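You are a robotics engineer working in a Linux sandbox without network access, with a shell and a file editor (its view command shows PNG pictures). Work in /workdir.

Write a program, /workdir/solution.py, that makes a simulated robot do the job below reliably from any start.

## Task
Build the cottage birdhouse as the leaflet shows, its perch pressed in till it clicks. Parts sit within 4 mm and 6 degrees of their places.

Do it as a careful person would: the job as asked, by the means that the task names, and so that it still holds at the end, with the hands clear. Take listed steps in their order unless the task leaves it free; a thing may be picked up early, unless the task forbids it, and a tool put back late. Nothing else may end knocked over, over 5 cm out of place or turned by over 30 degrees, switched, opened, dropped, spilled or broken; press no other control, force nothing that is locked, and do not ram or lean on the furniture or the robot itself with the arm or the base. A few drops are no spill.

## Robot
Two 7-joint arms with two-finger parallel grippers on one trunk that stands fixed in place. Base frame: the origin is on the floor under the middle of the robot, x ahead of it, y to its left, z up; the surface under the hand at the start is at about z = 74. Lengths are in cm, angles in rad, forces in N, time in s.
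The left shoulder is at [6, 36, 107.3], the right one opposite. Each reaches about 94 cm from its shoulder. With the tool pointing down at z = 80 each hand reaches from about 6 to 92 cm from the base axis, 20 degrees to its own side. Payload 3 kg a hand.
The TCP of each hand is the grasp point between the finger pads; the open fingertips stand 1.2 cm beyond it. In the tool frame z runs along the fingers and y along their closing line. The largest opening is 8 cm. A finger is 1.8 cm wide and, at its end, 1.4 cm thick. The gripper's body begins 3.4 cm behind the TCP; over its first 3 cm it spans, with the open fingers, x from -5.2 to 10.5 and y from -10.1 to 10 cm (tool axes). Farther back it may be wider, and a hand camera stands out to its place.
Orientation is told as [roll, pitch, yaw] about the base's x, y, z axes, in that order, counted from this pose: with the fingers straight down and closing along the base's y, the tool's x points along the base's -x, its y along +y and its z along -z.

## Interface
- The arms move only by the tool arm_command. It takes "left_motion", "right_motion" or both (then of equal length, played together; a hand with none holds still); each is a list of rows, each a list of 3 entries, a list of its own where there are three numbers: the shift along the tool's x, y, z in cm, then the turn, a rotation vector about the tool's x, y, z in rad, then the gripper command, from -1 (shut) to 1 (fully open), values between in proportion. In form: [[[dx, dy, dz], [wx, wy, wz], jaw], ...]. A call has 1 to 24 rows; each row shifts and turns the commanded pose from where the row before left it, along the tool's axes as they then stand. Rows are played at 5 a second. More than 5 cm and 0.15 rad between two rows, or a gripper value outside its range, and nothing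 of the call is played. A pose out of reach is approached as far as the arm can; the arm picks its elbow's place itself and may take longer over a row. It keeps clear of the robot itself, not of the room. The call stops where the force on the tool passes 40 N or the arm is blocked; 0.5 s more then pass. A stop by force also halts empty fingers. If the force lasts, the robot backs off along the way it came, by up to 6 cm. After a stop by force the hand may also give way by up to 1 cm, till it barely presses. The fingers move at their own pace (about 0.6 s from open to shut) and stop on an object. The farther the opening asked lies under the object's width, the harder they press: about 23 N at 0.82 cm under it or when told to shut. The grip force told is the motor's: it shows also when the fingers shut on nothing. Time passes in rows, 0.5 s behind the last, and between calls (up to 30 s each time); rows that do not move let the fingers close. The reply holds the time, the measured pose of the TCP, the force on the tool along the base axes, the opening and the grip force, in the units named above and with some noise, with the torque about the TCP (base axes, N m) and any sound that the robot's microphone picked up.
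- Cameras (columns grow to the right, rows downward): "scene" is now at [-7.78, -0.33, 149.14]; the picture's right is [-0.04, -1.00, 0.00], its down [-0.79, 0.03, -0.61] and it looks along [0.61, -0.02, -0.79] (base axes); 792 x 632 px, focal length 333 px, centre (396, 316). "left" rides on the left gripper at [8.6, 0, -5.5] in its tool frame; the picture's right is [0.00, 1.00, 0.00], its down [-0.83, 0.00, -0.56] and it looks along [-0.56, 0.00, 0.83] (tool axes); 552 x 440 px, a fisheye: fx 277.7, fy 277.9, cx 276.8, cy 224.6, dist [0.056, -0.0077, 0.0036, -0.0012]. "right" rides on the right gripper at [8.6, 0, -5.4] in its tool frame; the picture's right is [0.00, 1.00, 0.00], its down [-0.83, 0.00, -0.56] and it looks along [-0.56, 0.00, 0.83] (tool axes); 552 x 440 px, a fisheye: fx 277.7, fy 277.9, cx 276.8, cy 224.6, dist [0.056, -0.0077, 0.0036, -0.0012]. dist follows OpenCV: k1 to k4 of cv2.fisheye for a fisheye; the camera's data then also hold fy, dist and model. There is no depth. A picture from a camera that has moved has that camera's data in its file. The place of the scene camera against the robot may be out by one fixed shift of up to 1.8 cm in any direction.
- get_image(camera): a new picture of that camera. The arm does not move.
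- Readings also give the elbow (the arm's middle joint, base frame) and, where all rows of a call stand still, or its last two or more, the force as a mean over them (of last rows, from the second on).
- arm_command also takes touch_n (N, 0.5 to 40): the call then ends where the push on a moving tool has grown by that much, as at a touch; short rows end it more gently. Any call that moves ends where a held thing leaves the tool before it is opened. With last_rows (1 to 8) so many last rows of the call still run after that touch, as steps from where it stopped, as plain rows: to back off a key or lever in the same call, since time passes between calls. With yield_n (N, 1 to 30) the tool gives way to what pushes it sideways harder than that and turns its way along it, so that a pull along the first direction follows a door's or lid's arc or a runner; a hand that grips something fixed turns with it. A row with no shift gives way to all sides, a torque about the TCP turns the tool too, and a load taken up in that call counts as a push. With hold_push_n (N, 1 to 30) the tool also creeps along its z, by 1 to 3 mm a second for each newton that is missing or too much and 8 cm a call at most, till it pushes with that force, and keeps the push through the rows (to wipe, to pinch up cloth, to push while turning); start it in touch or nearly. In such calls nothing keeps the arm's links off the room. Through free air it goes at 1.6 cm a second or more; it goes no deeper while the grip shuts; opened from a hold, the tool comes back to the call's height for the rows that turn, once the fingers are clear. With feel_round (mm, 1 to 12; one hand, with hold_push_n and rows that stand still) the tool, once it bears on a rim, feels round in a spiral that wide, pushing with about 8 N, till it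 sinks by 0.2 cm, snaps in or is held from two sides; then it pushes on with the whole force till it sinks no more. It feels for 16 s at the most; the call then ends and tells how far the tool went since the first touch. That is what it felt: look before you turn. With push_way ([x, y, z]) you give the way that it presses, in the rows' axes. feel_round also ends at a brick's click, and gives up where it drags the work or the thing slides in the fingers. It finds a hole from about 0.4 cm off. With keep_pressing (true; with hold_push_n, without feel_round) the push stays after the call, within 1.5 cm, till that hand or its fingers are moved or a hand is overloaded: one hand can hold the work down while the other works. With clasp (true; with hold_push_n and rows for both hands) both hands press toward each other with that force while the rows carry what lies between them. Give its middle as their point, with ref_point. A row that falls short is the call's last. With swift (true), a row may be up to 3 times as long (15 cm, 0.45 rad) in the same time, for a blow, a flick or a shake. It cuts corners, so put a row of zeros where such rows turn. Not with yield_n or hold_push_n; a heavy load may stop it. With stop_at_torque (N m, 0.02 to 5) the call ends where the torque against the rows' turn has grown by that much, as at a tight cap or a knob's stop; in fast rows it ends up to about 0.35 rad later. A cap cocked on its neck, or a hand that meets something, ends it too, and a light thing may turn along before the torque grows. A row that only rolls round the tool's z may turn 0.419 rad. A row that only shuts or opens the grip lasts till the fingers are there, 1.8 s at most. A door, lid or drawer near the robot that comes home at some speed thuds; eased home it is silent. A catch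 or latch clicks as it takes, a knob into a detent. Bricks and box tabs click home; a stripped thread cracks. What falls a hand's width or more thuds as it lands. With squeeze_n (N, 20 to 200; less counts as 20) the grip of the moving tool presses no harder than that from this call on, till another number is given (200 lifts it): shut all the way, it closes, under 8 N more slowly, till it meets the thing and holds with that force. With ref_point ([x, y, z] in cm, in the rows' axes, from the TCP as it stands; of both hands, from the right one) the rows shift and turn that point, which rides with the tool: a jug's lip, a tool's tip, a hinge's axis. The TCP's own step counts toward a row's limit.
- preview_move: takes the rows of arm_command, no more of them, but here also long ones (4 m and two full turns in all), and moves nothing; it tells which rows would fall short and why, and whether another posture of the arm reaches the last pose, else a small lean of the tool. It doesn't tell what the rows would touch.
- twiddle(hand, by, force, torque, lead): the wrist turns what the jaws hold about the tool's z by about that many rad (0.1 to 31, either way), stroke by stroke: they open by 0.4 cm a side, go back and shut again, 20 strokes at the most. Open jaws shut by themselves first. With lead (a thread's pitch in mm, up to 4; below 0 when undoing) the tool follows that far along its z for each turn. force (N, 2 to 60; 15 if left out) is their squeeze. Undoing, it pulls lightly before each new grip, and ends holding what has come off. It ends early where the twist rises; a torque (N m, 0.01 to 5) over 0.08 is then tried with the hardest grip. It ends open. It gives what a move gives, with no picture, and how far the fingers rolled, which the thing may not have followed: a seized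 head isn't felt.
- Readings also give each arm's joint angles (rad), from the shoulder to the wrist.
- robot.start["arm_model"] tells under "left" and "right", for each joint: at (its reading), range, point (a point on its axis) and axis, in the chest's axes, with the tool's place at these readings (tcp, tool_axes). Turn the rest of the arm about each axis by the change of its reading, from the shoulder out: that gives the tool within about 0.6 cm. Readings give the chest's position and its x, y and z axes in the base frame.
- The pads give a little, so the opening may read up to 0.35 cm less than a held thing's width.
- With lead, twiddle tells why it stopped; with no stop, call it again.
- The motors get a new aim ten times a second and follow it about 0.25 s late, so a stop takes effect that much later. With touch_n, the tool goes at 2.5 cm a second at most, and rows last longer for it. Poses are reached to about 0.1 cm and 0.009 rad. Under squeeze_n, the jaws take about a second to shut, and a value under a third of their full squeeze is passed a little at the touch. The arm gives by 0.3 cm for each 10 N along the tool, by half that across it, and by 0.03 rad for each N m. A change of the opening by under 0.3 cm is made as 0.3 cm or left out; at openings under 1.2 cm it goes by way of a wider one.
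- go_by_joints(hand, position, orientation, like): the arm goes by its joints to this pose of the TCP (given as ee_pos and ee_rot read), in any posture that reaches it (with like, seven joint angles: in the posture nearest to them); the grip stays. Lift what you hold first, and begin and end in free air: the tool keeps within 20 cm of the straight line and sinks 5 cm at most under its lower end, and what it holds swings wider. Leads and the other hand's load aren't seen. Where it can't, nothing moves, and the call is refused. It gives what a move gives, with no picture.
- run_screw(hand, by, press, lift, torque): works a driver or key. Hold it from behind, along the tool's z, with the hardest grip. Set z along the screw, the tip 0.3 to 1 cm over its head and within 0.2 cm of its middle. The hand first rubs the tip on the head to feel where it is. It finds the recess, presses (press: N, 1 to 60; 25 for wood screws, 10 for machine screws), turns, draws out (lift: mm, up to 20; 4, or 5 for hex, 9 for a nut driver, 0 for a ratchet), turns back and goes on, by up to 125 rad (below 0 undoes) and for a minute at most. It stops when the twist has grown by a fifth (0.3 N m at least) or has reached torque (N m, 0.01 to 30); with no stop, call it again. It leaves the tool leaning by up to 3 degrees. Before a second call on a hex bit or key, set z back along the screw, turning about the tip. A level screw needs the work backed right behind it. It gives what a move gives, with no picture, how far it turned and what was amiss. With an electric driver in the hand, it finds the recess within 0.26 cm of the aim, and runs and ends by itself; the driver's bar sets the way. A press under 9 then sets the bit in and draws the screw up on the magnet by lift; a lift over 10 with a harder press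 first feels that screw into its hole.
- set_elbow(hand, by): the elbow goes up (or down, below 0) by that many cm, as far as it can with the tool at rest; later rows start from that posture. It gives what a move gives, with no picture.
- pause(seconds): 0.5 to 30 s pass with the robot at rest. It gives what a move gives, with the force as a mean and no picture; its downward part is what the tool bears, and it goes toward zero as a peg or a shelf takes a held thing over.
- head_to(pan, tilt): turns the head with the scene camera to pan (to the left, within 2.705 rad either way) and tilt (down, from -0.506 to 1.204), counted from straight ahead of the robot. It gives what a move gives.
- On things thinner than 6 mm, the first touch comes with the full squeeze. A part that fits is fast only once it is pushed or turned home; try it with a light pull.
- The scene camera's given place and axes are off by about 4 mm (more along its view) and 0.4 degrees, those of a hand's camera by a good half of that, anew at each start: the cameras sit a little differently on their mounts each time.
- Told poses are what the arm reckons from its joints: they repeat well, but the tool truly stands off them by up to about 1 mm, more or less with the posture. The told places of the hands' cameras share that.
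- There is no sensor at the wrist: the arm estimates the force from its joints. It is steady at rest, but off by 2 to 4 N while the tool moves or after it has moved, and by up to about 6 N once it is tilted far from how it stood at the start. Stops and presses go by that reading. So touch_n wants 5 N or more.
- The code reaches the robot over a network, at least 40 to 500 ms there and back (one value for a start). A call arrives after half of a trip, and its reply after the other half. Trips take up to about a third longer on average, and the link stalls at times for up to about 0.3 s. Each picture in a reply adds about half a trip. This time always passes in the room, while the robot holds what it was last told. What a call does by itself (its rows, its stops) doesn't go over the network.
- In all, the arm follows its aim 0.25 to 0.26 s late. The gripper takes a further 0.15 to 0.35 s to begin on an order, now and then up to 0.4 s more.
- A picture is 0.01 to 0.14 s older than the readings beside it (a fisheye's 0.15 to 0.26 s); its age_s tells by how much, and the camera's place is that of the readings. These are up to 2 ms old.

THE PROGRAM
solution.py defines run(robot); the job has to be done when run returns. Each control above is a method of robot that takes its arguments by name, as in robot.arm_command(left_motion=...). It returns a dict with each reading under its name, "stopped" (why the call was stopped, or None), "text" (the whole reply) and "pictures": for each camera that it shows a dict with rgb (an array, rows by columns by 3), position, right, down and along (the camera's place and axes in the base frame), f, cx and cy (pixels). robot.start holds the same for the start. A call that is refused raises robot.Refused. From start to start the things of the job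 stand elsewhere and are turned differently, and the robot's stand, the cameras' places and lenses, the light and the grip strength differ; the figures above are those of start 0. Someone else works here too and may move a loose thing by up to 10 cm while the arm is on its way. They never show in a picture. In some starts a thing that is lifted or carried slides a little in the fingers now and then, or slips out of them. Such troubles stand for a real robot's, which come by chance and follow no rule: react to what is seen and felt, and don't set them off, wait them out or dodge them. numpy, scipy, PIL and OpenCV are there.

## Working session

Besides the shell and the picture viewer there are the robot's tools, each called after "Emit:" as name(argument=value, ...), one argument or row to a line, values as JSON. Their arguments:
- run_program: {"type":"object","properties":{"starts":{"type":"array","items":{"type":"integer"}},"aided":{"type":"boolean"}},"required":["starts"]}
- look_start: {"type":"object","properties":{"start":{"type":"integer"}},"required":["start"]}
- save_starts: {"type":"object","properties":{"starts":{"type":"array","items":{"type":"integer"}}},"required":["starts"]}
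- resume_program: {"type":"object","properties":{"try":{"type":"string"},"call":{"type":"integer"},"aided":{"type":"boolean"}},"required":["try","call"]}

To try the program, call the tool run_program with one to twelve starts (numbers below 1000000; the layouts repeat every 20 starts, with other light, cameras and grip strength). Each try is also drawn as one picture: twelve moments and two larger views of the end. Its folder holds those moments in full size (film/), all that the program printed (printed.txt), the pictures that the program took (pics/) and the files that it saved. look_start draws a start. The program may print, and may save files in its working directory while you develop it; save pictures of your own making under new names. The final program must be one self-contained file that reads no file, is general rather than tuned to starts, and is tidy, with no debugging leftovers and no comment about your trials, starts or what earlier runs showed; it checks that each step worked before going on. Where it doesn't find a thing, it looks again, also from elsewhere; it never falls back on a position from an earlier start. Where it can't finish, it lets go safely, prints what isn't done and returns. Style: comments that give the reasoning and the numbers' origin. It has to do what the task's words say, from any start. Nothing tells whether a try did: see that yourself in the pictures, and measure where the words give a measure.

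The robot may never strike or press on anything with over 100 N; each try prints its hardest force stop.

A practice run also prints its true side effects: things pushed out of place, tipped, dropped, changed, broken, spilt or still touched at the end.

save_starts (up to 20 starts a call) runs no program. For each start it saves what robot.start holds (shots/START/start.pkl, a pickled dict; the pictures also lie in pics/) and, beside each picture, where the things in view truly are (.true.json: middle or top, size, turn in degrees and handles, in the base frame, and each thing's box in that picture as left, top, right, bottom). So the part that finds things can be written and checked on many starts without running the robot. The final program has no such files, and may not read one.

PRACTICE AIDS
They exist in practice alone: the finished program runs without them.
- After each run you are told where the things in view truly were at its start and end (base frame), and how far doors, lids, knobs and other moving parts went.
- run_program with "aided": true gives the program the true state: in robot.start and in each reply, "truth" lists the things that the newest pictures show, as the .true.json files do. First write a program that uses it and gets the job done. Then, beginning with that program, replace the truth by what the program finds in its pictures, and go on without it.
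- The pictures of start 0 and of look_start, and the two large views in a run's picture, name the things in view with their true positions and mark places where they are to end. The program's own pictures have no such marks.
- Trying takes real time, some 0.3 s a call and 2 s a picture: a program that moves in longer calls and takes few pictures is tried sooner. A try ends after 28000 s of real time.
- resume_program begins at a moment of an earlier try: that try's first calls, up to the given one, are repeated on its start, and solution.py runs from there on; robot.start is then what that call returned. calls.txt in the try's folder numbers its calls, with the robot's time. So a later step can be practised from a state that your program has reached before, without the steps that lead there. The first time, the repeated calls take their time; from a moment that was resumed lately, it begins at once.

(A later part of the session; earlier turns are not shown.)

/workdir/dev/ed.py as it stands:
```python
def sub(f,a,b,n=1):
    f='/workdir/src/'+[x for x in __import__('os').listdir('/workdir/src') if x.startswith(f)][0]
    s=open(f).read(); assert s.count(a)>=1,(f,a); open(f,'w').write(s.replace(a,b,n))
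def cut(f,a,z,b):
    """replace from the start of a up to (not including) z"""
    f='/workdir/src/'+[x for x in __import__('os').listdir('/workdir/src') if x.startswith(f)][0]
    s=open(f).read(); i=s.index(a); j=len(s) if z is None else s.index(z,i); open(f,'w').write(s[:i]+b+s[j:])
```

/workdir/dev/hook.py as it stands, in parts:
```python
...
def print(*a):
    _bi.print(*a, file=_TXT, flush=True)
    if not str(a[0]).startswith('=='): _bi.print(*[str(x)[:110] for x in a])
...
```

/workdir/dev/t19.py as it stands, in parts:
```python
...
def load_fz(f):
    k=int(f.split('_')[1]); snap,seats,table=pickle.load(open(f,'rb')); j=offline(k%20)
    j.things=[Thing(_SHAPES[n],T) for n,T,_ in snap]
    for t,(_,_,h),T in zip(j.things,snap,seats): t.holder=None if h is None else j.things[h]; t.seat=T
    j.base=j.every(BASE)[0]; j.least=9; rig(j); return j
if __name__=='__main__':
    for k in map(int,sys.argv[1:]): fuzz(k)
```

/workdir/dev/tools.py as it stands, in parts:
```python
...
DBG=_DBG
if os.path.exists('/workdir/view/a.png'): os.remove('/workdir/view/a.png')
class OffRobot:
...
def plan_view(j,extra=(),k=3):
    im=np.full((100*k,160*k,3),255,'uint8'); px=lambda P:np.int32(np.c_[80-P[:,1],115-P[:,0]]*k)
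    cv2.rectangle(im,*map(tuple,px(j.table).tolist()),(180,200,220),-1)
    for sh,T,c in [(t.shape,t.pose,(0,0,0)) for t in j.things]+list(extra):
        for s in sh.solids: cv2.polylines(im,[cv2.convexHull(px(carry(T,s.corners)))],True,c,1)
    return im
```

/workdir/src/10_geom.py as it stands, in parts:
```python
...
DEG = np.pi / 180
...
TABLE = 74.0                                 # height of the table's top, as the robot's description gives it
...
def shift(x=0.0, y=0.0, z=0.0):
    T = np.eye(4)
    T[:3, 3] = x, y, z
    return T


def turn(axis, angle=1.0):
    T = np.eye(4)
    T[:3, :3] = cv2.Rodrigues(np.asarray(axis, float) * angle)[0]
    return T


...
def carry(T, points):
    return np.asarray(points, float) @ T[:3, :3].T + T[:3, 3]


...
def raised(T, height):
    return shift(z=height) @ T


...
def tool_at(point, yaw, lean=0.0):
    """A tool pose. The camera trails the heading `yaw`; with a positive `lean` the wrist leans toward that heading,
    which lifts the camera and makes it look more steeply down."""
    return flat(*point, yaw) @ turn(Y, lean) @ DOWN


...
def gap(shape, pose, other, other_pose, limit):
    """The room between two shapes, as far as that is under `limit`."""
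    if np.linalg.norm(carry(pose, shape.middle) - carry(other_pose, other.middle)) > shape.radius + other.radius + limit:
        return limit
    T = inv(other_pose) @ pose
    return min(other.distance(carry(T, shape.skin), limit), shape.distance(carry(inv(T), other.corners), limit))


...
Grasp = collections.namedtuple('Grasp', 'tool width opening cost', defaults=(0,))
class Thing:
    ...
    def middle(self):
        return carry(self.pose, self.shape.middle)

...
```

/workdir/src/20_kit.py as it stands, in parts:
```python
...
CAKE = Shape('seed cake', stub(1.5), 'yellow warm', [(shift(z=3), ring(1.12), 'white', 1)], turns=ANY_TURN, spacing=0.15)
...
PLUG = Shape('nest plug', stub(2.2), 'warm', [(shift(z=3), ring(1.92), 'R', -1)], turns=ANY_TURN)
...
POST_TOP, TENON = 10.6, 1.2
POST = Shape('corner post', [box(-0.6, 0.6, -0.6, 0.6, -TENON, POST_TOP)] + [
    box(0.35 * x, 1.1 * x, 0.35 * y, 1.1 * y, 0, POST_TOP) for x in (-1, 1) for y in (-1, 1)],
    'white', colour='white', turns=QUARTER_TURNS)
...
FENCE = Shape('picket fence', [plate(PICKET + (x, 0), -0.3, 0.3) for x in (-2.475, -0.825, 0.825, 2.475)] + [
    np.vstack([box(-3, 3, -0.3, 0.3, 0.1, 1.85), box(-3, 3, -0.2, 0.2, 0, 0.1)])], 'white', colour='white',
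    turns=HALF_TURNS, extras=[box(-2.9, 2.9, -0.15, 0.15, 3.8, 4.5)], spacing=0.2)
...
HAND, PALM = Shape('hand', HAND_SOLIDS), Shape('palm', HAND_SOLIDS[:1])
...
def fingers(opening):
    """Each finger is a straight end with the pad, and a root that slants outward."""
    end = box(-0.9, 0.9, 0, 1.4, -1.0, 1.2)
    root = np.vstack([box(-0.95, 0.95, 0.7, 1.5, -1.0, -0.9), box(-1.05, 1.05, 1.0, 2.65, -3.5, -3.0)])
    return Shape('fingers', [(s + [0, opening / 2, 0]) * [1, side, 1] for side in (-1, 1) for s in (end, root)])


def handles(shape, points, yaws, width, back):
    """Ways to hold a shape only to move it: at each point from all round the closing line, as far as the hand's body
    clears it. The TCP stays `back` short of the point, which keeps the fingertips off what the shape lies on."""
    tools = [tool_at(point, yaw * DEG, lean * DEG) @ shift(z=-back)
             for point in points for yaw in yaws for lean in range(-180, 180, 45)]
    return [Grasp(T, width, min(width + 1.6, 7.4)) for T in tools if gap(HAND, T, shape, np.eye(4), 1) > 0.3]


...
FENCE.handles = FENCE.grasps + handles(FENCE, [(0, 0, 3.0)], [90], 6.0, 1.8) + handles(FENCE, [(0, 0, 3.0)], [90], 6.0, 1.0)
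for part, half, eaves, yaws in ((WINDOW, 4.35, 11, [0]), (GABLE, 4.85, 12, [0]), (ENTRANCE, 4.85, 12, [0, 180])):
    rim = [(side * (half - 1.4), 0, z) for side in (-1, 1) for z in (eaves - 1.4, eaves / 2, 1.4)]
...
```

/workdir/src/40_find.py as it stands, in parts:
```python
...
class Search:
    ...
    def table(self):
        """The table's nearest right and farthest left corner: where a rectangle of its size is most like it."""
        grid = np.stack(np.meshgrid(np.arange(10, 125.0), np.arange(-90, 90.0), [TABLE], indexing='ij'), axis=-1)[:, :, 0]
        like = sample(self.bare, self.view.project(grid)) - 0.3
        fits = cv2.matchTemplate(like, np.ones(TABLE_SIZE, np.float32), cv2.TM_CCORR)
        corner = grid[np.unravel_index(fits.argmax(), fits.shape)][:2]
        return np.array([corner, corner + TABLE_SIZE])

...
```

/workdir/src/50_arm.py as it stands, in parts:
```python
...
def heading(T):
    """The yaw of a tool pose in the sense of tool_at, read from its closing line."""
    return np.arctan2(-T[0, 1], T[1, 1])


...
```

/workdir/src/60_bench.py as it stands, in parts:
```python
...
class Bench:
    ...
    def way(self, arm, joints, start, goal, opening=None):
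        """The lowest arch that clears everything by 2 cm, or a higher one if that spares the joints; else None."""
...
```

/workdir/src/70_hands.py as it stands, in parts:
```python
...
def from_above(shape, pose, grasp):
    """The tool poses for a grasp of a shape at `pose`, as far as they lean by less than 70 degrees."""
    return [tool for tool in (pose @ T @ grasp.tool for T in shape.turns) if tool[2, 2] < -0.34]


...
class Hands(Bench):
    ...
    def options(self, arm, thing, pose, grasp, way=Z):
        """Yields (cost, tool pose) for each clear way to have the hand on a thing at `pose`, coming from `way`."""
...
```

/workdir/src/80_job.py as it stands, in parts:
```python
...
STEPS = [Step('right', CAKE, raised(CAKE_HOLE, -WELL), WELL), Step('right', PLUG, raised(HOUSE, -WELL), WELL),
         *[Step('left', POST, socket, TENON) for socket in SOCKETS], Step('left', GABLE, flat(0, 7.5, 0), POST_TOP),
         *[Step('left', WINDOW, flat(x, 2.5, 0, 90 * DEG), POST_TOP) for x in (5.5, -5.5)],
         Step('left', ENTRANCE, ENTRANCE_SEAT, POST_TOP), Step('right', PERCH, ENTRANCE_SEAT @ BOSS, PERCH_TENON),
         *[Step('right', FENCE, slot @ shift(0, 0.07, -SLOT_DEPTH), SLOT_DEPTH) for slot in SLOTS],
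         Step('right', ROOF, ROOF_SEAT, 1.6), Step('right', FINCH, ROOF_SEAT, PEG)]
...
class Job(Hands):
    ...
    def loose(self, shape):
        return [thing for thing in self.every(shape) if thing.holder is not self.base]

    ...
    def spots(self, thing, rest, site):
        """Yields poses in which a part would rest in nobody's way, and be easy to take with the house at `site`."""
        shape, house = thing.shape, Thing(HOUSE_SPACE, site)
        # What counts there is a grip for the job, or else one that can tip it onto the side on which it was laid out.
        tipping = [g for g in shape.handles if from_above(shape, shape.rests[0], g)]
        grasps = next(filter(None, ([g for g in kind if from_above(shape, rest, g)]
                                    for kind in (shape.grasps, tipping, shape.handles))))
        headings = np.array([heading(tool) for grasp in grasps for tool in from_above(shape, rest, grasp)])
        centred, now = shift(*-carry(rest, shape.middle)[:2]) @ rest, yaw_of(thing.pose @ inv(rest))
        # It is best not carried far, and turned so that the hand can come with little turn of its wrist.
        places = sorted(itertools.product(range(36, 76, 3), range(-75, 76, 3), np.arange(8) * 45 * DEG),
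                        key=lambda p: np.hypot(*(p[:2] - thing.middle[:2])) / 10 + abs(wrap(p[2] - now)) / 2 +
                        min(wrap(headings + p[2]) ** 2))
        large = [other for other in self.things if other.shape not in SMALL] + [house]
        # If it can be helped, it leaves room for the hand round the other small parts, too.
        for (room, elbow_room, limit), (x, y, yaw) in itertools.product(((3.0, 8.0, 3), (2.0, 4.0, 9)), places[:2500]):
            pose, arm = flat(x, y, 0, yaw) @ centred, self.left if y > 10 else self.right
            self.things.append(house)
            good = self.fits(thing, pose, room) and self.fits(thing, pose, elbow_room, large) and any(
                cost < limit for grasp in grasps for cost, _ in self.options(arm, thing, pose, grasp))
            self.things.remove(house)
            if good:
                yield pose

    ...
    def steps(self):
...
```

```bash
cd /workdir && python3 - <<'E'
exec(open('dev/ed.py').read())
cut('20',"def handles(shape","for part, half, eaves",'''def handles(shape, points, yaws, width, back, slant=45):
    """Ways to hold a shape only to move it: at each point from all round the closing line, square and at a `slant`, as
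    far as the hand's body clears it. The TCP stays `back` short of the point, which keeps the fingertips off the table."""
    tools = [tool_at(point, yaw * DEG, (side + lean) * DEG) @ shift(z=-back)
             for point in points for yaw in yaws for side in (0, 90, 180, 270) for lean in (0, slant)]
    return [Grasp(T, width, min(width + 1.6, 7.4)) for T in tools if gap(HAND, T, shape, np.eye(4), 1) > 0.3]


# A hand that leans first one way and then the other gives a thing a quarter turn. Close to the table it can lean toward
# its camera by 36 degrees only, so it leans the other way by 54.
CAKE.handles = CAKE.grasps + handles(CAKE, [(0, 0, 1.5)], [0], 3.0, 0.8, 54)
PLUG.handles = PLUG.grasps + handles(PLUG, [(0, 0, 1.5)], [0], 4.4, 0.8, 54)
POST.handles = handles(POST, [(0, 0, z) for z in (POST_TOP - 2, 6, 2)], [0], 2.2, 0.75)
FENCE.handles = FENCE.grasps + [grasp for back in (1.8, 1.0) for grasp in handles(FENCE, [(0, 0, 3.0)], [90], 6.0, back)]
FENCE.handles += handles(FENCE, [(0.825, 0, 3.6)], [0], 0.6, 0.5)
''')
E
(timeout 570 python3 dev/t19.py 0 1 2 3 4 5 6 7 8 9 > /tmp/a.txt 2>&1 & timeout 570 python3 dev/t19.py 10 11 12 13 14 15 16 17 18 19 > /tmp/b.txt 2>&1; wait); cat /tmp/a.txt /tmp/b.txt | cut -c1-48
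```

```text
0:
  0 nest plug rest2 h0 [ 57. -34.] 3s s no way t
  0 picket fence 2 rest1 h0 [35.  8.] 4s o way t
1:
2:
3:
  3 picket fence 1 rest2 h0 [ 58. -22.] 16s o wa
4:
  4 seed cake rest1 h0 [ 58. -14.] 15s s no way 
5:
  5 picket fence 1 rest2 h0 [ 55. -17.] 11s o wa
  5 picket fence 2 rest1 h0 [69. -7.] 5s o way t
6:
  6 picket fence 1 rest2 h2 [53. -9.] 16s o way 
7:
  7 seed cake rest2 h0 [ 66. -13.] 54s s no way 
8:
  8 corner post 2 rest0 h0 [54. 30.] 5s no way t
  8 finch rest2 h0 [ 53. -17.] 3s re is no way t
10:
  10 picket fence 1 rest0 h0 [ 51. -29.] 17s o w
11:
12:
  12 seed cake rest2 h0 [59. 16.] 52s s no way t
13:
14:
  14 nest plug rest2 h0 [ 42. -65.] 2s kinematic
15:
  15 picket fence 1 rest1 h0 [61. 15.] 4s o way 
16:
  16 perch rest0 h0 [ 71. -22.] 5s re is no way 
  16 picket fence 1 rest0 h2 [46.  2.] 16s o way
```

```bash
cd /workdir && cat > /tmp/d2.py <<'E'
exec(open('/workdir/dev/t19.py').read().split("if __name__=='__main__':\n    for k in map(int,sys.argv[1:]): fuzz")[0])
ims=[]
for f in sys.argv[1:]:
    j=load_fz(f'/tmp/fz_{f}.pkl'); name=f.split('_')[1]; task=STEPS[[n.replace(' ','') for n,_ in j.steps()].index(name)-2]
    th=[t for t in j.loose(task.shape) if not t.holder][0]; k=6
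    im=plan_view(j,[(th.shape,th.pose,(0,0,255))],k); im=cv2.copyMakeBorder(im,150,150,150,150,cv2.BORDER_CONSTANT,value=(255,255,255)); u,v=int((80-th.middle[1])*k),int((115-th.middle[0])*k)
    im=im[v+10:v+290,u+10:u+290].copy(); cv2.putText(im,f,(2,12),0,.45,(200,0,0),1); ims.append(im)
ims+=[ims[0]*0]*(-len(ims)%4)
cv2.imwrite('/workdir/view/a.png',np.vstack([np.hstack(ims[k:k+4]) for k in range(0,len(ims),4)]))
E
python3 /tmp/d2.py 0_nestplug 0_picketfence2 4_seedcake 5_picketfence2 7_seedcake 8_cornerpost2 8_finch 10_picketfence1 12_seedcake 15_picketfence1 16_perch 16_picketfence1
```

```text
(no output)
```

View /workdir/view/a.png

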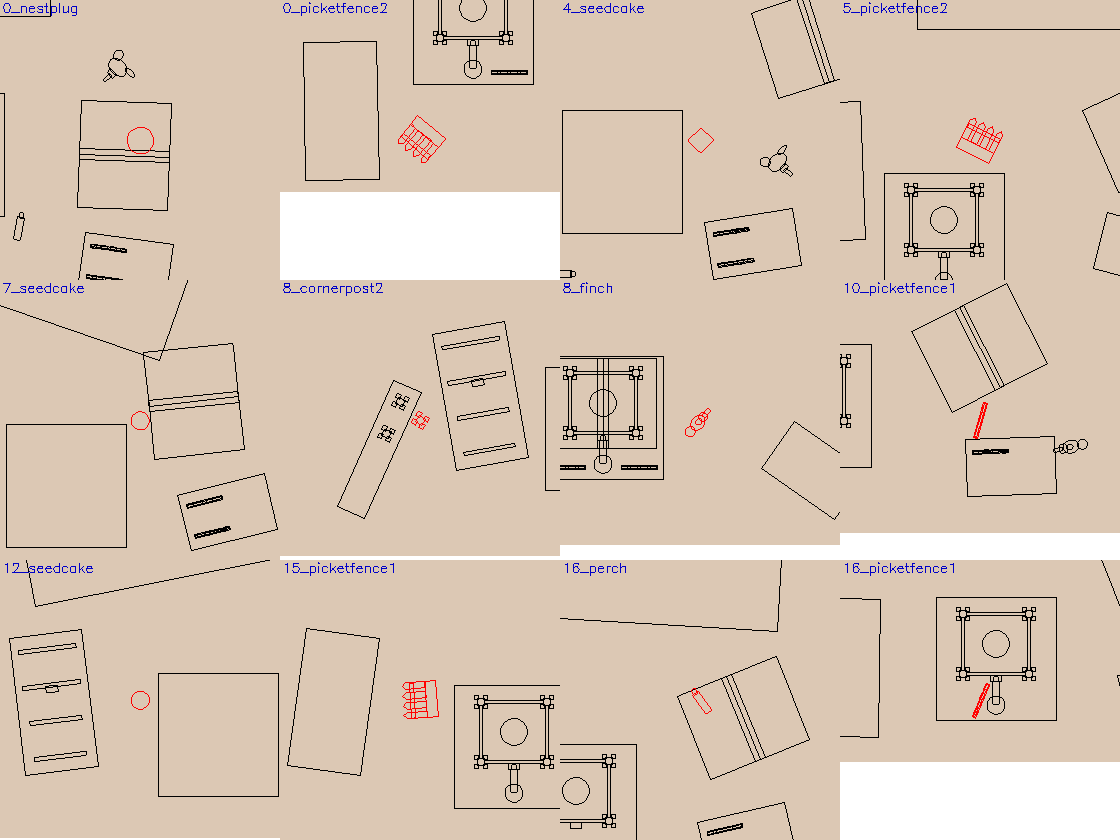

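```bash
cd /workdir && python3 - <<'E'
exec(open('dev/ed.py').read())
sub('20',"""FENCE.handles += handles(FENCE, [(0.825, 0, 3.6)], [0], 0.6, 0.5)
""","""FENCE.handles += handles(FENCE, [(0.825, 0, 3.6)], [0], 0.6, 0.5)
# Lying flat, it can also be held from its foot to the tip of a picket.
FENCE.handles += [Grasp(shift(0.825, 0, 2.85) @ turn(X, roll * DEG) @ tool_at((0, 0, 1.0), yaw), 5.7, 7.2, 2)
                  for roll in (90, -90) for yaw in (0, np.pi)]
""")
E
python3 /tmp/d.py 12_seedcake 4_seedcake 0_picketfence2 5_picketfence2 15_picketfence1 8_finch 14_nestplug
```

```text
12_seedcake [58.8 16.  75.5] [-0.  0. -1.]
   set aside [58.8 16.  75.5] [-0.  0. -1.]
   plan seed cake left 5.0 1 [58.792 15.95  76.3  ] 81 15
   set aside [42.  18.  75.5] [-0.  0. -1.]
   plan seed cake left 4.5 1 [42.  18.  76.3] 15 15
   set aside [42.  18.  75.5] [-0.  0. -1.]
   plan seed cake left 4.5 1 [42.  18.  76.3] 15 15
seedcake: there is no way to take the seed cake
False [42.  18.  75.5] [-0.  0. -1.]
4_seedcake [ 58.3 -14.1  75.5] [-1.  0.  0.]
   set aside [ 58.3 -14.1  75.5] [-1.  0.  0.]
seedcake: there is no way to take the seed cake
False [ 58.3 -14.1  75.5] [-1.  0.  0.]
0_picketfence2 [35.4  7.7 74.3] [0. 1. 0.]
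   set aside [35.4  7.7 74.3] [0. 1. 0.]
picketfence2: there is no way to take the picket fence
False [35.4  7.7 74.3] [0. 1. 0.]
5_picketfence2 [68.8 -7.1 74.3] [0. 1. 0.]
   set aside [68.8 -7.1 74.3] [0. 1. 0.]
picketfence2: there is no way to take the picket fence
False [68.8 -7.1 74.3] [0. 1. 0.]
15_picketfence1 [60.8 14.7 74.3] [0. 1. 0.]
   set aside [60.8 14.7 74.3] [0. 1. 0.]
picketfence1: there is no way to take the picket fence
False [60.8 14.7 74.3] [0. 1. 0.]
8_finch [ 52.6 -17.2  76.1] [-0.9  0.   0.5]
   set aside [ 52.6 -17.2  76.1] [-0.9  0.   0.5]
finch: there is no way to take the finch
False [ 52.6 -17.2  76.1] [-0.9  0.   0.5]
14_nestplug [ 42.3 -65.4  75.5] [-0.  0. -1.]
   set aside [ 42.3 -65.4  75.5] [-0.  0. -1.]
   plan nest plug right 6.8 0 [ 42.969 -65.323  75.97 ] 3 0
nestplug: kinematics
False [ 42.  -63.   76.2] [-0.5  0.9  0. ]
```

```bash
cd /workdir && python3 - <<'E'
exec(open('dev/ed.py').read())
cut('80',"        # What counts there is a grip","        grasps = next(","""        # What counts there is a grip for the job, or else one that can tip it onto a better side.
        better = list(itertools.takewhile(lambda T: T is not rest, shape.rests + shape.falls))
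        tipping = [g for g in shape.handles if any(from_above(shape, T, g) for T in better)]
""")
E
cat > /tmp/d3.py <<'E'
exec(open('/workdir/dev/t19.py').read().split("if __name__=='__main__':\n    for k in map(int,sys.argv[1:]): fuzz")[0])
for f in sys.argv[1:]:
    j=load_fz(f'/tmp/fz_{f}.pkl'); name=f.split('_')[1]; task=STEPS[[n.replace(' ','') for n,_ in j.steps()].index(name)-2]
    th=[t for t in j.loose(task.shape) if not t.holder][0]; print(f)
    for k,g in enumerate(th.shape.handles):
        for T in from_above(th.shape,th.pose,g):
            if carry(T,fingers(g.opening).corners)[:,2].min()<TABLE+.04 or carry(T,HAND.corners)[:,2].min()<TABLE+.25: continue
            gs=min((gap(b,T,t.shape,t.pose,2),t.name[:8]) for t in j.things if t is not th for b in (HAND,fingers(g.opening)))
            if gs[0]>.2: print('  ',k,round(heading(T)/DEG),round(T[2,2],1),round(gs[0],1),gs[1],[[round(c,1) for c,U in j.options(a,th,th.pose,g) if np.allclose(U,T)] for a in j.arms],[bool(j.way(a,a.homes[0],a.lookout,raised(T,7),g.opening)) for a in j.arms])
E
python3 /tmp/d3.py 0_picketfence2 5_picketfence2 15_picketfence1 8_finch 4_seedcake; python3 /tmp/d.py 12_seedcake
```

```text
0_picketfence2
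   4 -40 -1.0 1.9 rack of  [[np.float64(2.0)], [np.float64(2.5)]] [True, True]
   8 140 -1.0 1.9 rack of  [[np.float64(3.2)], [np.float64(1.1)]] [True, True]
   12 -40 -1.0 1.7 rack of  [[np.float64(2.1)], [np.float64(2.5)]] [True, True]
   16 140 -1.0 1.7 rack of  [[np.float64(3.2)], [np.float64(1.2)]] [True, True]
   21 50 -1.0 1.8 rack of  [[np.float64(2.4)], [np.float64(1.0)]] [True, True]
   22 -130 -1.0 1.7 rack of  [[np.float64(2.1)], [np.float64(2.7)]] [True, True]
   23 -130 -1.0 2 base [[np.float64(2.1)], [np.float64(3.2)]] [True, True]
   24 50 -1.0 2 base [[np.float64(2.5)], [np.float64(1.4)]] [True, True]
5_picketfence2
   4 153 -1.0 1.9 corner p [[], [np.float64(1.3)]] [True, True]
   9 -27 -0.7 2 base [[], []] [False, False]
   12 153 -1.0 1.9 corner p [[], [np.float64(1.3)]] [True, True]
15_picketfence1
   4 -86 -1.0 2 base [[np.float64(0.6)], [np.float64(4.5)]] [True, False]
   12 -86 -1.0 2 base [[np.float64(0.6)], [np.float64(4.5)]] [True, False]
8_finch
   14 139 -0.9 0.5 roof [[], []] [True, True]
   24 -41 -0.9 0.5 roof [[], []] [True, True]
4_seedcake
12_seedcake [58.8 16.  75.5] [-0.  0. -1.]
   set aside [58.8 16.  75.5] [-0.  0. -1.]
   plan seed cake left 3.0 1 [58.792 15.95  76.3  ] 81 -45
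   set aside [69.  12.  75.5] [ 0. -0. -1.]
   plan seed cake left 1.1 0 [69.  12.  76.3] -45 -45
   set aside [69.  12.  75.5] [ 0. -0. -1.]
   plan seed cake left 1.1 0 [69.  12.  76.3] -45 -45
seedcake: there is no way to take the seed cake
False [69.  12.  75.5] [ 0. -0. -1.]
```

```bash
cd /workdir && ls && wc -l src/*.py && cat src/80_job.py
```

```text
__pycache__
build.sh
dev
pics
runs
shots
solution.py
src
start0
view
   321 src/10_geom.py
   198 src/20_kit.py
   162 src/30_vision.py
   181 src/40_find.py
   264 src/50_arm.py
   350 src/60_bench.py
   248 src/70_hands.py
   373 src/80_job.py
  2097 total


# --------------------------------------------------------------------------------------------------------- the job

# A step of the leaflet: the hand that does it, the part, its seat on the base, and how far it goes down into that.
# From the front a held fence looks 0.7 mm farther off than it is, so it is aimed that much to the rear.
Step = collections.namedtuple('Step', 'side shape seat depth')
ENTRANCE_SEAT, ROOF_SEAT = flat(0, -2.5, 0), HOUSE @ shift(z=PEAK + ROOF_THICK)
STEPS = [Step('right', CAKE, raised(CAKE_HOLE, -WELL), WELL), Step('right', PLUG, raised(HOUSE, -WELL), WELL),
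         *[Step('left', POST, socket, TENON) for socket in SOCKETS], Step('left', GABLE, flat(0, 7.5, 0), POST_TOP),
         *[Step('left', WINDOW, flat(x, 2.5, 0, 90 * DEG), POST_TOP) for x in (5.5, -5.5)],
         Step('left', ENTRANCE, ENTRANCE_SEAT, POST_TOP), Step('right', PERCH, ENTRANCE_SEAT @ BOSS, PERCH_TENON),
         *[Step('right', FENCE, slot @ shift(0, 0.07, -SLOT_DEPTH), SLOT_DEPTH) for slot in SLOTS],
         Step('right', ROOF, ROOF_SEAT, 1.6), Step('right', FINCH, ROOF_SEAT, PEG)]
SMALL = (CAKE, PLUG, PERCH, FINCH)           # the parts that lie about loose and are easily moved out of the way
# While the perch is pressed in, the open fingers of the other hand stand behind the rear posts, at about its height. That
# hand leans away from the gable, and less so where the arm would not reach. It comes down from HOVER.
BACKINGS = [tool_at((0, 10.0, 8.5), 90 * DEG, lean * DEG) for lean in (20, 12)]
HOVER = shift(0, 1.0, 7)


class Job(Hands):
    """The steps of the leaflet."""

    clicked = False                          # whether the perch was heard to click

    def loose(self, shape):
        return [thing for thing in self.every(shape) if thing.holder is not self.base]

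    def targets(self, task):
        """Where a step's part may go, and from which side. The finch goes in whichever way round suits the arm."""
        turns = ANY_TURN if task.shape is FINCH else [np.eye(4)]
        return [self.base.pose @ task.seat @ T for T in turns], -self.base.pose[:3, 1] if task.shape is PERCH else Z

    def fits(self, thing, pose, room, spared=()):
        """Would the thing lie on the table at this pose, with that much room round it?"""
        return within(carry(pose, thing.shape.corners)[:, :2], self.table, 2.5) and all(
            gap(thing.shape, pose, other.shape, other.pose, room) >= room
            for other in self.things if other is not thing and other not in spared and other.holder not in spared)

    def backing(self, arm, strain=2.4):
        """The pose, in the base's frame, in which that arm can back the house; None if there is none."""
        for T, limit in zip(BACKINGS, (1.2, strain)):
            tool, way = self.base.pose @ T, self.way(arm, arm.homes[0], arm.lookout, self.base.pose @ HOVER @ T, 8)
            if way and way.strain < limit and arm.posture(tool) is not None and min(
                    self.room(arm, tool, 8, self.riders(self.base)), self.arm_room(arm, arm.posture(tool))) > 1.5:
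                return T
        return None

    def able(self, task, thing):
        """Yields each arm that can get a step's part to its seat, the handier first, with the grasps that allow it."""
        targets, way = self.targets(task)
        for arm in sorted(self.arms, key=lambda arm: arm.side != task.side):
            if task.shape is not PERCH or self.backing(self.partner(arm)) is not None:
                grasps = [grasp for grasp in task.shape.grasps
                          if any(any(self.options(arm, thing, target, grasp, way)) for target in targets)]
                if grasps:
                    yield arm, grasps

    def can_take(self, arm, thing, grasps):
        return any(any(self.options(arm, thing, thing.pose, grasp)) for grasp in grasps)

    def can_move(self, thing):
        return any(self.can_take(arm, thing, thing.shape.handles or thing.shape.grasps) for arm in self.arms)

    def rehearse(self, site, under):
        """Goes through the job in thought, with the base at `site` and the parts that lie `under` it gone. Returns the
        small parts to be moved first and those to be moved at their turn, or None if the hands would lack room."""
        before, everything = [(thing, thing.local, thing.holder) for thing in self.things], self.things
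        first, later = list(under), []
        self.base.local, self.things = site, [thing for thing in everything if thing not in under]
        try:
            for task in STEPS:
                things = [t for t in everything if t.shape is task.shape and t.holder is not self.base]
                thing = next((t for arm, grasps in self.able(task, things[0]) for t in things
                              if t in under or self.can_take(arm, t, grasps)), None)
                if thing is None:
                    thing = things[0]
                    if task.shape not in SMALL or not any(self.able(task, thing)):
                        _DBG['why'] = task.shape.name, any(self.able(task, things[0]))  #dbg
                        return None
                    (later if self.can_move(thing) else first).append(thing)
                thing.local, thing.holder = task.seat, self.base
                self.things += [thing] * (thing not in self.things)
            return first, later
        finally:
            self.things = everything
            for thing, local, holder in before:
                thing.local, thing.holder = local, holder

    def choose_site(self):
        """The perch goes in from the front, so the base has to face the robot, where both arms reach well: that is
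        round x = 53, y = -1. Returns the site and the parts that have to be moved first."""
        here = levelled(BASE, self.base.pose)
        sites = [here] + [flat(x, y, here[2, 3], yaw * DEG) for x in range(45, 68, 2) for y in range(-25, 14, 2)
                          for yaw in range(-180, 1, 15)]
        small = [thing for thing in self.things if thing.shape in SMALL]
        movable = [thing for thing in small if self.can_move(thing)]
        on_top = [thing for thing in small if gap(BASE, here, thing.shape, thing.pose, 0.2) < 0.2]
        ranked = []
        for site in sites:
            x, y, askew = *site[:2, 3], abs(wrap(yaw_of(site) + 90 * DEG))
            if askew < 91 * DEG and self.fits(self.base, site, 1.5, small):
                ranked.append((((x - 53) / 5) ** 2 + abs(y + 1) / 5 + askew / (15 * DEG) + (site is not here), site))
        best, cost = None, np.inf
        for price, site in sorted(ranked, key=lambda r: r[0]):
            # Moving a part aside counts as much as 10 cm off the best place. A near thing is not worth more thought.
            under = [t for t in small if gap(BASE, site, t.shape, t.pose, 1.5) < 1.5 or t in on_top]
            if price + 2 * len(under) < cost - 1 and set(under) <= set(movable):
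                moves = self.rehearse(site, under)
                price += 2 * sum(map(len, moves)) if moves else np.inf
                # The base will not stand exactly there, so a site at the edge of what can be done is a poor one.
                for x, y in itertools.product((-0.7, 0.7), repeat=2):
                    if price < cost and not self.rehearse(shift(x, y) @ site, under):
                        price += 4
                if price < cost:
                    best, cost = (site, [t for t in moves[0] if t in movable]), price
        if best is None:
            raise Trouble('there is no room for the house')
        return best

    def spots(self, thing, rest, site):
        """Yields poses in which a part would rest in nobody's way, and be easy to take with the house at `site`."""
        shape, house = thing.shape, Thing(HOUSE_SPACE, site)
        # What counts there is a grip for the job, or else one that can tip it onto a better side.
        better = list(itertools.takewhile(lambda T: T is not rest, shape.rests + shape.falls))
        tipping = [g for g in shape.handles if any(from_above(shape, T, g) for T in better)]
        grasps = next(filter(None, ([g for g in kind if from_above(shape, rest, g)]
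                                    for kind in (shape.grasps, tipping, shape.handles))))
        headings = np.array([heading(tool) for grasp in grasps for tool in from_above(shape, rest, grasp)])
        centred, now = shift(*-carry(rest, shape.middle)[:2]) @ rest, yaw_of(thing.pose @ inv(rest))
        # It is best not carried far, and turned so that the hand can come with little turn of its wrist.
        places = sorted(itertools.product(range(36, 76, 3), range(-75, 76, 3), np.arange(8) * 45 * DEG),
                        key=lambda p: np.hypot(*(p[:2] - thing.middle[:2])) / 10 + abs(wrap(p[2] - now)) / 2 +
                        min(wrap(headings + p[2]) ** 2))
        large = [other for other in self.things if other.shape not in SMALL] + [house]
        # If it can be helped, it leaves room for the hand round the other small parts, too.
        for (room, elbow_room, limit), (x, y, yaw) in itertools.product(((3.0, 8.0, 3), (2.0, 4.0, 9)), places[:2500]):
            pose, arm = flat(x, y, 0, yaw) @ centred, self.left if y > 10 else self.right
            self.things.append(house)
            good = self.fits(thing, pose, room) and self.fits(thing, pose, elbow_room, large) and any(
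                cost < limit for grasp in grasps for cost, _ in self.options(arm, thing, pose, grasp))
            self.things.remove(house)
            if good:
                yield pose

    def set_aside(self, thing, site):
        """Lays a part down elsewhere, on the best of its sides that it can be tipped onto."""
        shape = thing.shape
        for rest in shape.rests + shape.falls:
            if any(from_above(shape, rest, g) for g in shape.handles or shape.grasps if from_above(shape, thing.pose, g)):
                try:
                    return self.move(thing, list(itertools.islice(self.spots(thing, rest, site), 8)))
                except OutOfReach:
                    continue
        raise OutOfReach(f'there is no way to move the {thing.name}')

    def put_back(self, arm):
        """Sets the held thing down where it lay, or else on a free spot."""
        thing = arm.load
        grasp = Grasp(inv(thing.local), arm.width, arm.width + 1.0)
        rests = [rest for rest in thing.shape.rests + thing.shape.falls if from_above(thing.shape, rest, grasp)]
        spots = (pose for rest in rests for pose in itertools.islice(self.spots(thing, rest, self.base.pose), 40))
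        for pose in itertools.chain([] if leans(thing.shape, thing.origin) else [thing.origin], spots):
            for _, tool in self.options(arm, thing, pose, grasp):
                return self.lay_down(arm, tool @ thing.local)
        raise Trouble(f'there is nowhere to put the {thing.name} down')

    def place_base(self):
        for arm in self.arms:
            self.retire(arm)
        site, blocking = self.choose_site()
        dbg('site', site[:2, 3], round(yaw_of(site) / DEG), [t.name for t in blocking])  #dbg
        for thing in blocking:
            self.set_aside(thing, site)
        for _ in range(4):
            distance, angle = apart(self.base.pose, site)
            if distance < 0.8 and angle < 4 * DEG:
                return
            try:
                self.move(self.base, [site])
            except OutOfReach:               # the wrist can't do a half turn in one go; the base is square enough for two
                self.move(self.base, [site @ T for T in QUARTER_TURNS[1::2]])
        raise Trouble('the base does not get to its place')

    def take(self, task):
        """Picks up a part for a step, and returns the arm that holds it."""
        targets, way = self.targets(task)
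        for attempt in range(4):
            for arm in self.arms:
                self.park(arm)
            # A part that has got out of its rack may be in the way, so it goes first.
            things = [thing for thing in self.loose(task.shape) if not thing.holder] or self.loose(task.shape)
            choices = []
            for arm, grasps in self.able(task, things[0]):
                for thing in things:
                    plan = self.plan(arm, thing, targets, grasps, way)
                    if plan:
                        choices.append((plan.cost + 4 * (arm.side != task.side), arm, thing, grasps))
                        break
            # A loose part that can't be taken as it lies, or at which the hand has failed twice, is laid elsewhere.
            failures = sum(np.linalg.norm(T[:3, 3] - things[0].middle) < 5 for T in self.failures)
            if not things[0].holder and (not choices and attempt < 3 or failures > 1 and attempt == 0):
                with contextlib.suppress(OutOfReach):
                    self.set_aside(things[0], self.base.pose)
                    continue
            if not choices:
                break
            _, arm, thing, grasps = min(choices, key=lambda choice: choice[0])
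            self.fetch(arm, thing, targets, grasps, way)
            return arm
        raise OutOfReach(f'there is no way to take the {task.shape.name}')

    def fit(self, task):
        """Does one step of the leaflet."""
        def seat_for(pose):
            return min((task.seat @ T for T in ANY_TURN), key=lambda T: apart(self.base.pose @ T, pose)[1])

        for thing in self.loose(task.shape):                       # a part may have dropped right into its seat
            if not thing.holder and apart(thing.pose, self.base.pose @ task.seat)[0] < 0.35 and thing.pose[2, 2] > 0.995:
                thing.seat = seat_for(thing.pose)
                return thing.put(thing.pose, self.base)
        arm = next((arm for arm in self.arms if arm.load), None) or self.take(task)
        thing, seat = arm.load, seat_for(arm.load.goal)
        self.park(self.partner(arm))
        if task.shape is PERCH:
            self.press_perch(arm)
        else:
            self.insert(arm, seat, task.depth, self.every(ROOF) if task.shape is FINCH else [
                post for post in self.every(POST) if task.depth == POST_TOP and apart(post.seat, seat)[0] < 6])
        self.check_seat(arm, thing, seat)

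    def press_perch(self, arm):
        """The house slides at 8 N and the perch takes up to 25 N, so the other hand stands behind the house."""
        helper, wall = self.partner(arm), self.every(ENTRANCE)[0]
        out = -self.base.pose[:3, 1]
        self.travel(arm, shift(*(4 * out)) @ wall.pose @ BOSS @ inv(arm.load.local))
        self.sight(arm, [wall])
        backing, out = self.backing(helper, 3.6), -self.base.pose[:3, 1]
        backing = BACKINGS[-1] if backing is None else backing     # it may yet get there out of another posture
        self.travel(helper, self.base.pose @ HOVER @ backing, 8)
        try:
            helper.go(self.base.pose @ shift(0, 1.0, 0) @ backing, 0.6, touch_n=7)
            helper.go(self.base.pose @ backing, 0.3)
            clicks = arm.clicks
            self.enter_boss(arm, wall, out)
            # Steps of 2 mm add about 5 N each. The robot would stop by itself at 40 N.
            rest = arm.reading('force') @ out - 7
            for _ in range(14):
                if arm.clicks > clicks or arm.reading('force') @ out - rest > 32:
                    break
                arm.glide(shift(*(-0.2 * out)) @ arm.aim, 0.2)
                dbg('press', arm.pose[:3, 3], arm.reading('force'), arm.reply[helper.side + '_force'], arm.opening)  #dbg
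            if arm.clicks == clicks:
                arm.feel_round(-out, 30)
            self.clicked = arm.clicks > clicks
            arm.glide(shift(*((0.3 if self.clicked else 3) * out)) @ arm.pose, 0.2)
            if not self.clicked:
                raise Trouble('the perch does not click')
            self.release(arm, out, 3)
        finally:
            helper.glide(shift(*(-1.0 * out)) @ helper.aim, 0.5)
            helper.glide(helper.lifted(helper.aim, helper.aim[2, 3] + 9), 2.0)
            self.park(helper)

    def enter_boss(self, arm, wall, out):
        """Brings the perch's tenon into its hole, as far as it goes with a light push."""
        perch, start, clicks = arm.load, PERCH_TENON + 0.3, arm.clicks
        arm.settle(shift(*(start * out)) @ wall.pose @ BOSS @ inv(perch.local))
        for attempt, (z, x) in enumerate(NUDGES[1:]):
            self.line_up(arm, lambda: wall.pose @ BOSS @ shift(x, 0, z), (0, PERCH_TENON, 0), start, out, [wall])
            before = arm.aim
            if arm.feel(-out, start + 0.3, 0.1, 7) > 0.6 and attempt % 3 == 2:
                arm.feel_round(-out, 9)
            if arm.clicks > clicks:
                return
            # The house may have slid, so the picture has to tell how far the tenon is in.
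            self.base.local = self.measure([arm.look()], {self.base: LYING}, (12, 8, 5, 3, 2))[self.base][1]
            dbg('perch', (inv(wall.pose @ BOSS) @ perch.pose)[:3, 3], arm.reading('force'))  #dbg
            if (inv(wall.pose @ BOSS) @ perch.pose)[1, 3] > -0.4:
                return
            arm.glide(before, 0.4)
        arm.go(shift(*(2 * out)) @ arm.aim, 1.0)
        raise Trouble('the perch does not find its hole')

    def turn_finch(self):
        """Turns the finch on its peg till it sits across the ridge as in the leaflet."""
        finch = self.every(FINCH)[0]
        for _ in range(3):
            if finch.holder is not self.base:
                self.fit(STEPS[-1])
            if abs(yaw_of(finch.local)) < 3 * DEG:
                return
            target = upright(self.base.pose @ shift(*finch.local[:3, 3]), finch.pose)
            arm = next((arm for arm in (self.right, self.left) if self.plan(arm, finch, [target], FINCH_TWIST)), None)
            if arm is None:
                raise OutOfReach('there is no way to turn the finch')
            self.park(self.partner(arm))
            self.seize(arm, finch, [target], FINCH_TWIST)
            goal = about(arm.aim[:3, 3], turn(Z, yaw_of(self.base.pose) - yaw_of(finch.pose))) @ arm.aim
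            arch = arm.arch(arm.joints, arm.aim, goal, 0)
            try:
                for T in arch.path[1:] if arch else ():
                    arm.go(T, 2.0)
            finally:
                self.release(arm)
            self.check_seat(arm, finch, ROOF_SEAT @ turn(Z, yaw_of(finch.local)))
        raise Trouble('the finch does not turn')

    def steps(self):
        counts = collections.Counter()
        steps = [('survey', self.survey), ('base', self.place_base)]
        for task in STEPS:
            counts[task.shape] += 1
            number = str(counts[task.shape]) if sum(s.shape is task.shape for s in STEPS) > 1 else ''
            steps.append((f'{task.shape.name} {number}'.strip(), functools.partial(self.fit, task)))
        return steps + [('turn of the finch', self.turn_finch)]

    def recover(self, afresh):
        """Gets the hands off whatever they may touch, and finds what has been lost. To begin `afresh`, a part is put
        back, and will be taken in another way; but not a wall, which might topple."""
        for arm in self.arms:
            if not arm.load and arm.jaw == -1:
                arm.grip(arm.width + 1.0)
            if arm.pose[2, 3] < TABLE + 30:
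                arm.glide(arm.lifted(arm.aim, arm.aim[2, 3] + 6), 1.0, touch_n=10)
        for thing in self.things:
            if thing.lost:
                self.seek(thing)
        for arm in self.arms:
            if arm.load and afresh and arm.load.shape not in (GABLE, WINDOW, ENTRANCE):
                self.failures.append(arm.load.goal @ inv(arm.load.local))
                self.put_back(arm)

    def attempt(self, name, action, tries=7):
        """Tries a step till it has worked. Tells whether it has."""
        for k in range(tries):
            try:
                if k:
                    self.recover(k % 3 == 0)
                action()
                return True
            except Exception as error:       # whatever it is, the hands have to be brought to a safe end
                isinstance(error, (Trouble, self.robot.Refused)) or dbg(__import__('traceback').format_exc())  #dbg
                print(f'{name}: {error}')
        return False

    def retire(self, arm):
        """Takes a hand out of the way; what it still holds goes back to where it came from."""
        if arm.load:
            self.put_back(arm)
        self.park(arm)

    def let_go(self, arm):
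        """The last resort: lowers what a hand holds till it rests on something, and opens there."""
        if arm.load:
            arm.feel(-Z, arm.pose[2, 3] - TABLE, 0.5, 7)
            self.release(arm)
        self.park(arm)

    def work(self, steps):
        """Each step builds on those before it, so the work ends at the first that can't be done."""
        undone = [name for name, _ in itertools.dropwhile(lambda step: self.attempt(*step), steps)]
        for arm in self.arms:
            any(self.attempt(f'{arm.side} hand', functools.partial(end, arm), 2) for end in (self.retire, self.let_go))
        if not self.clicked and 'perch' not in undone:
            undone.append('the click of the perch')
        print('Not done: ' + ', '.join(undone) if undone else 'The birdhouse is built.')


def run(robot):
    job = Job(robot)
    job.work(job.steps())
```

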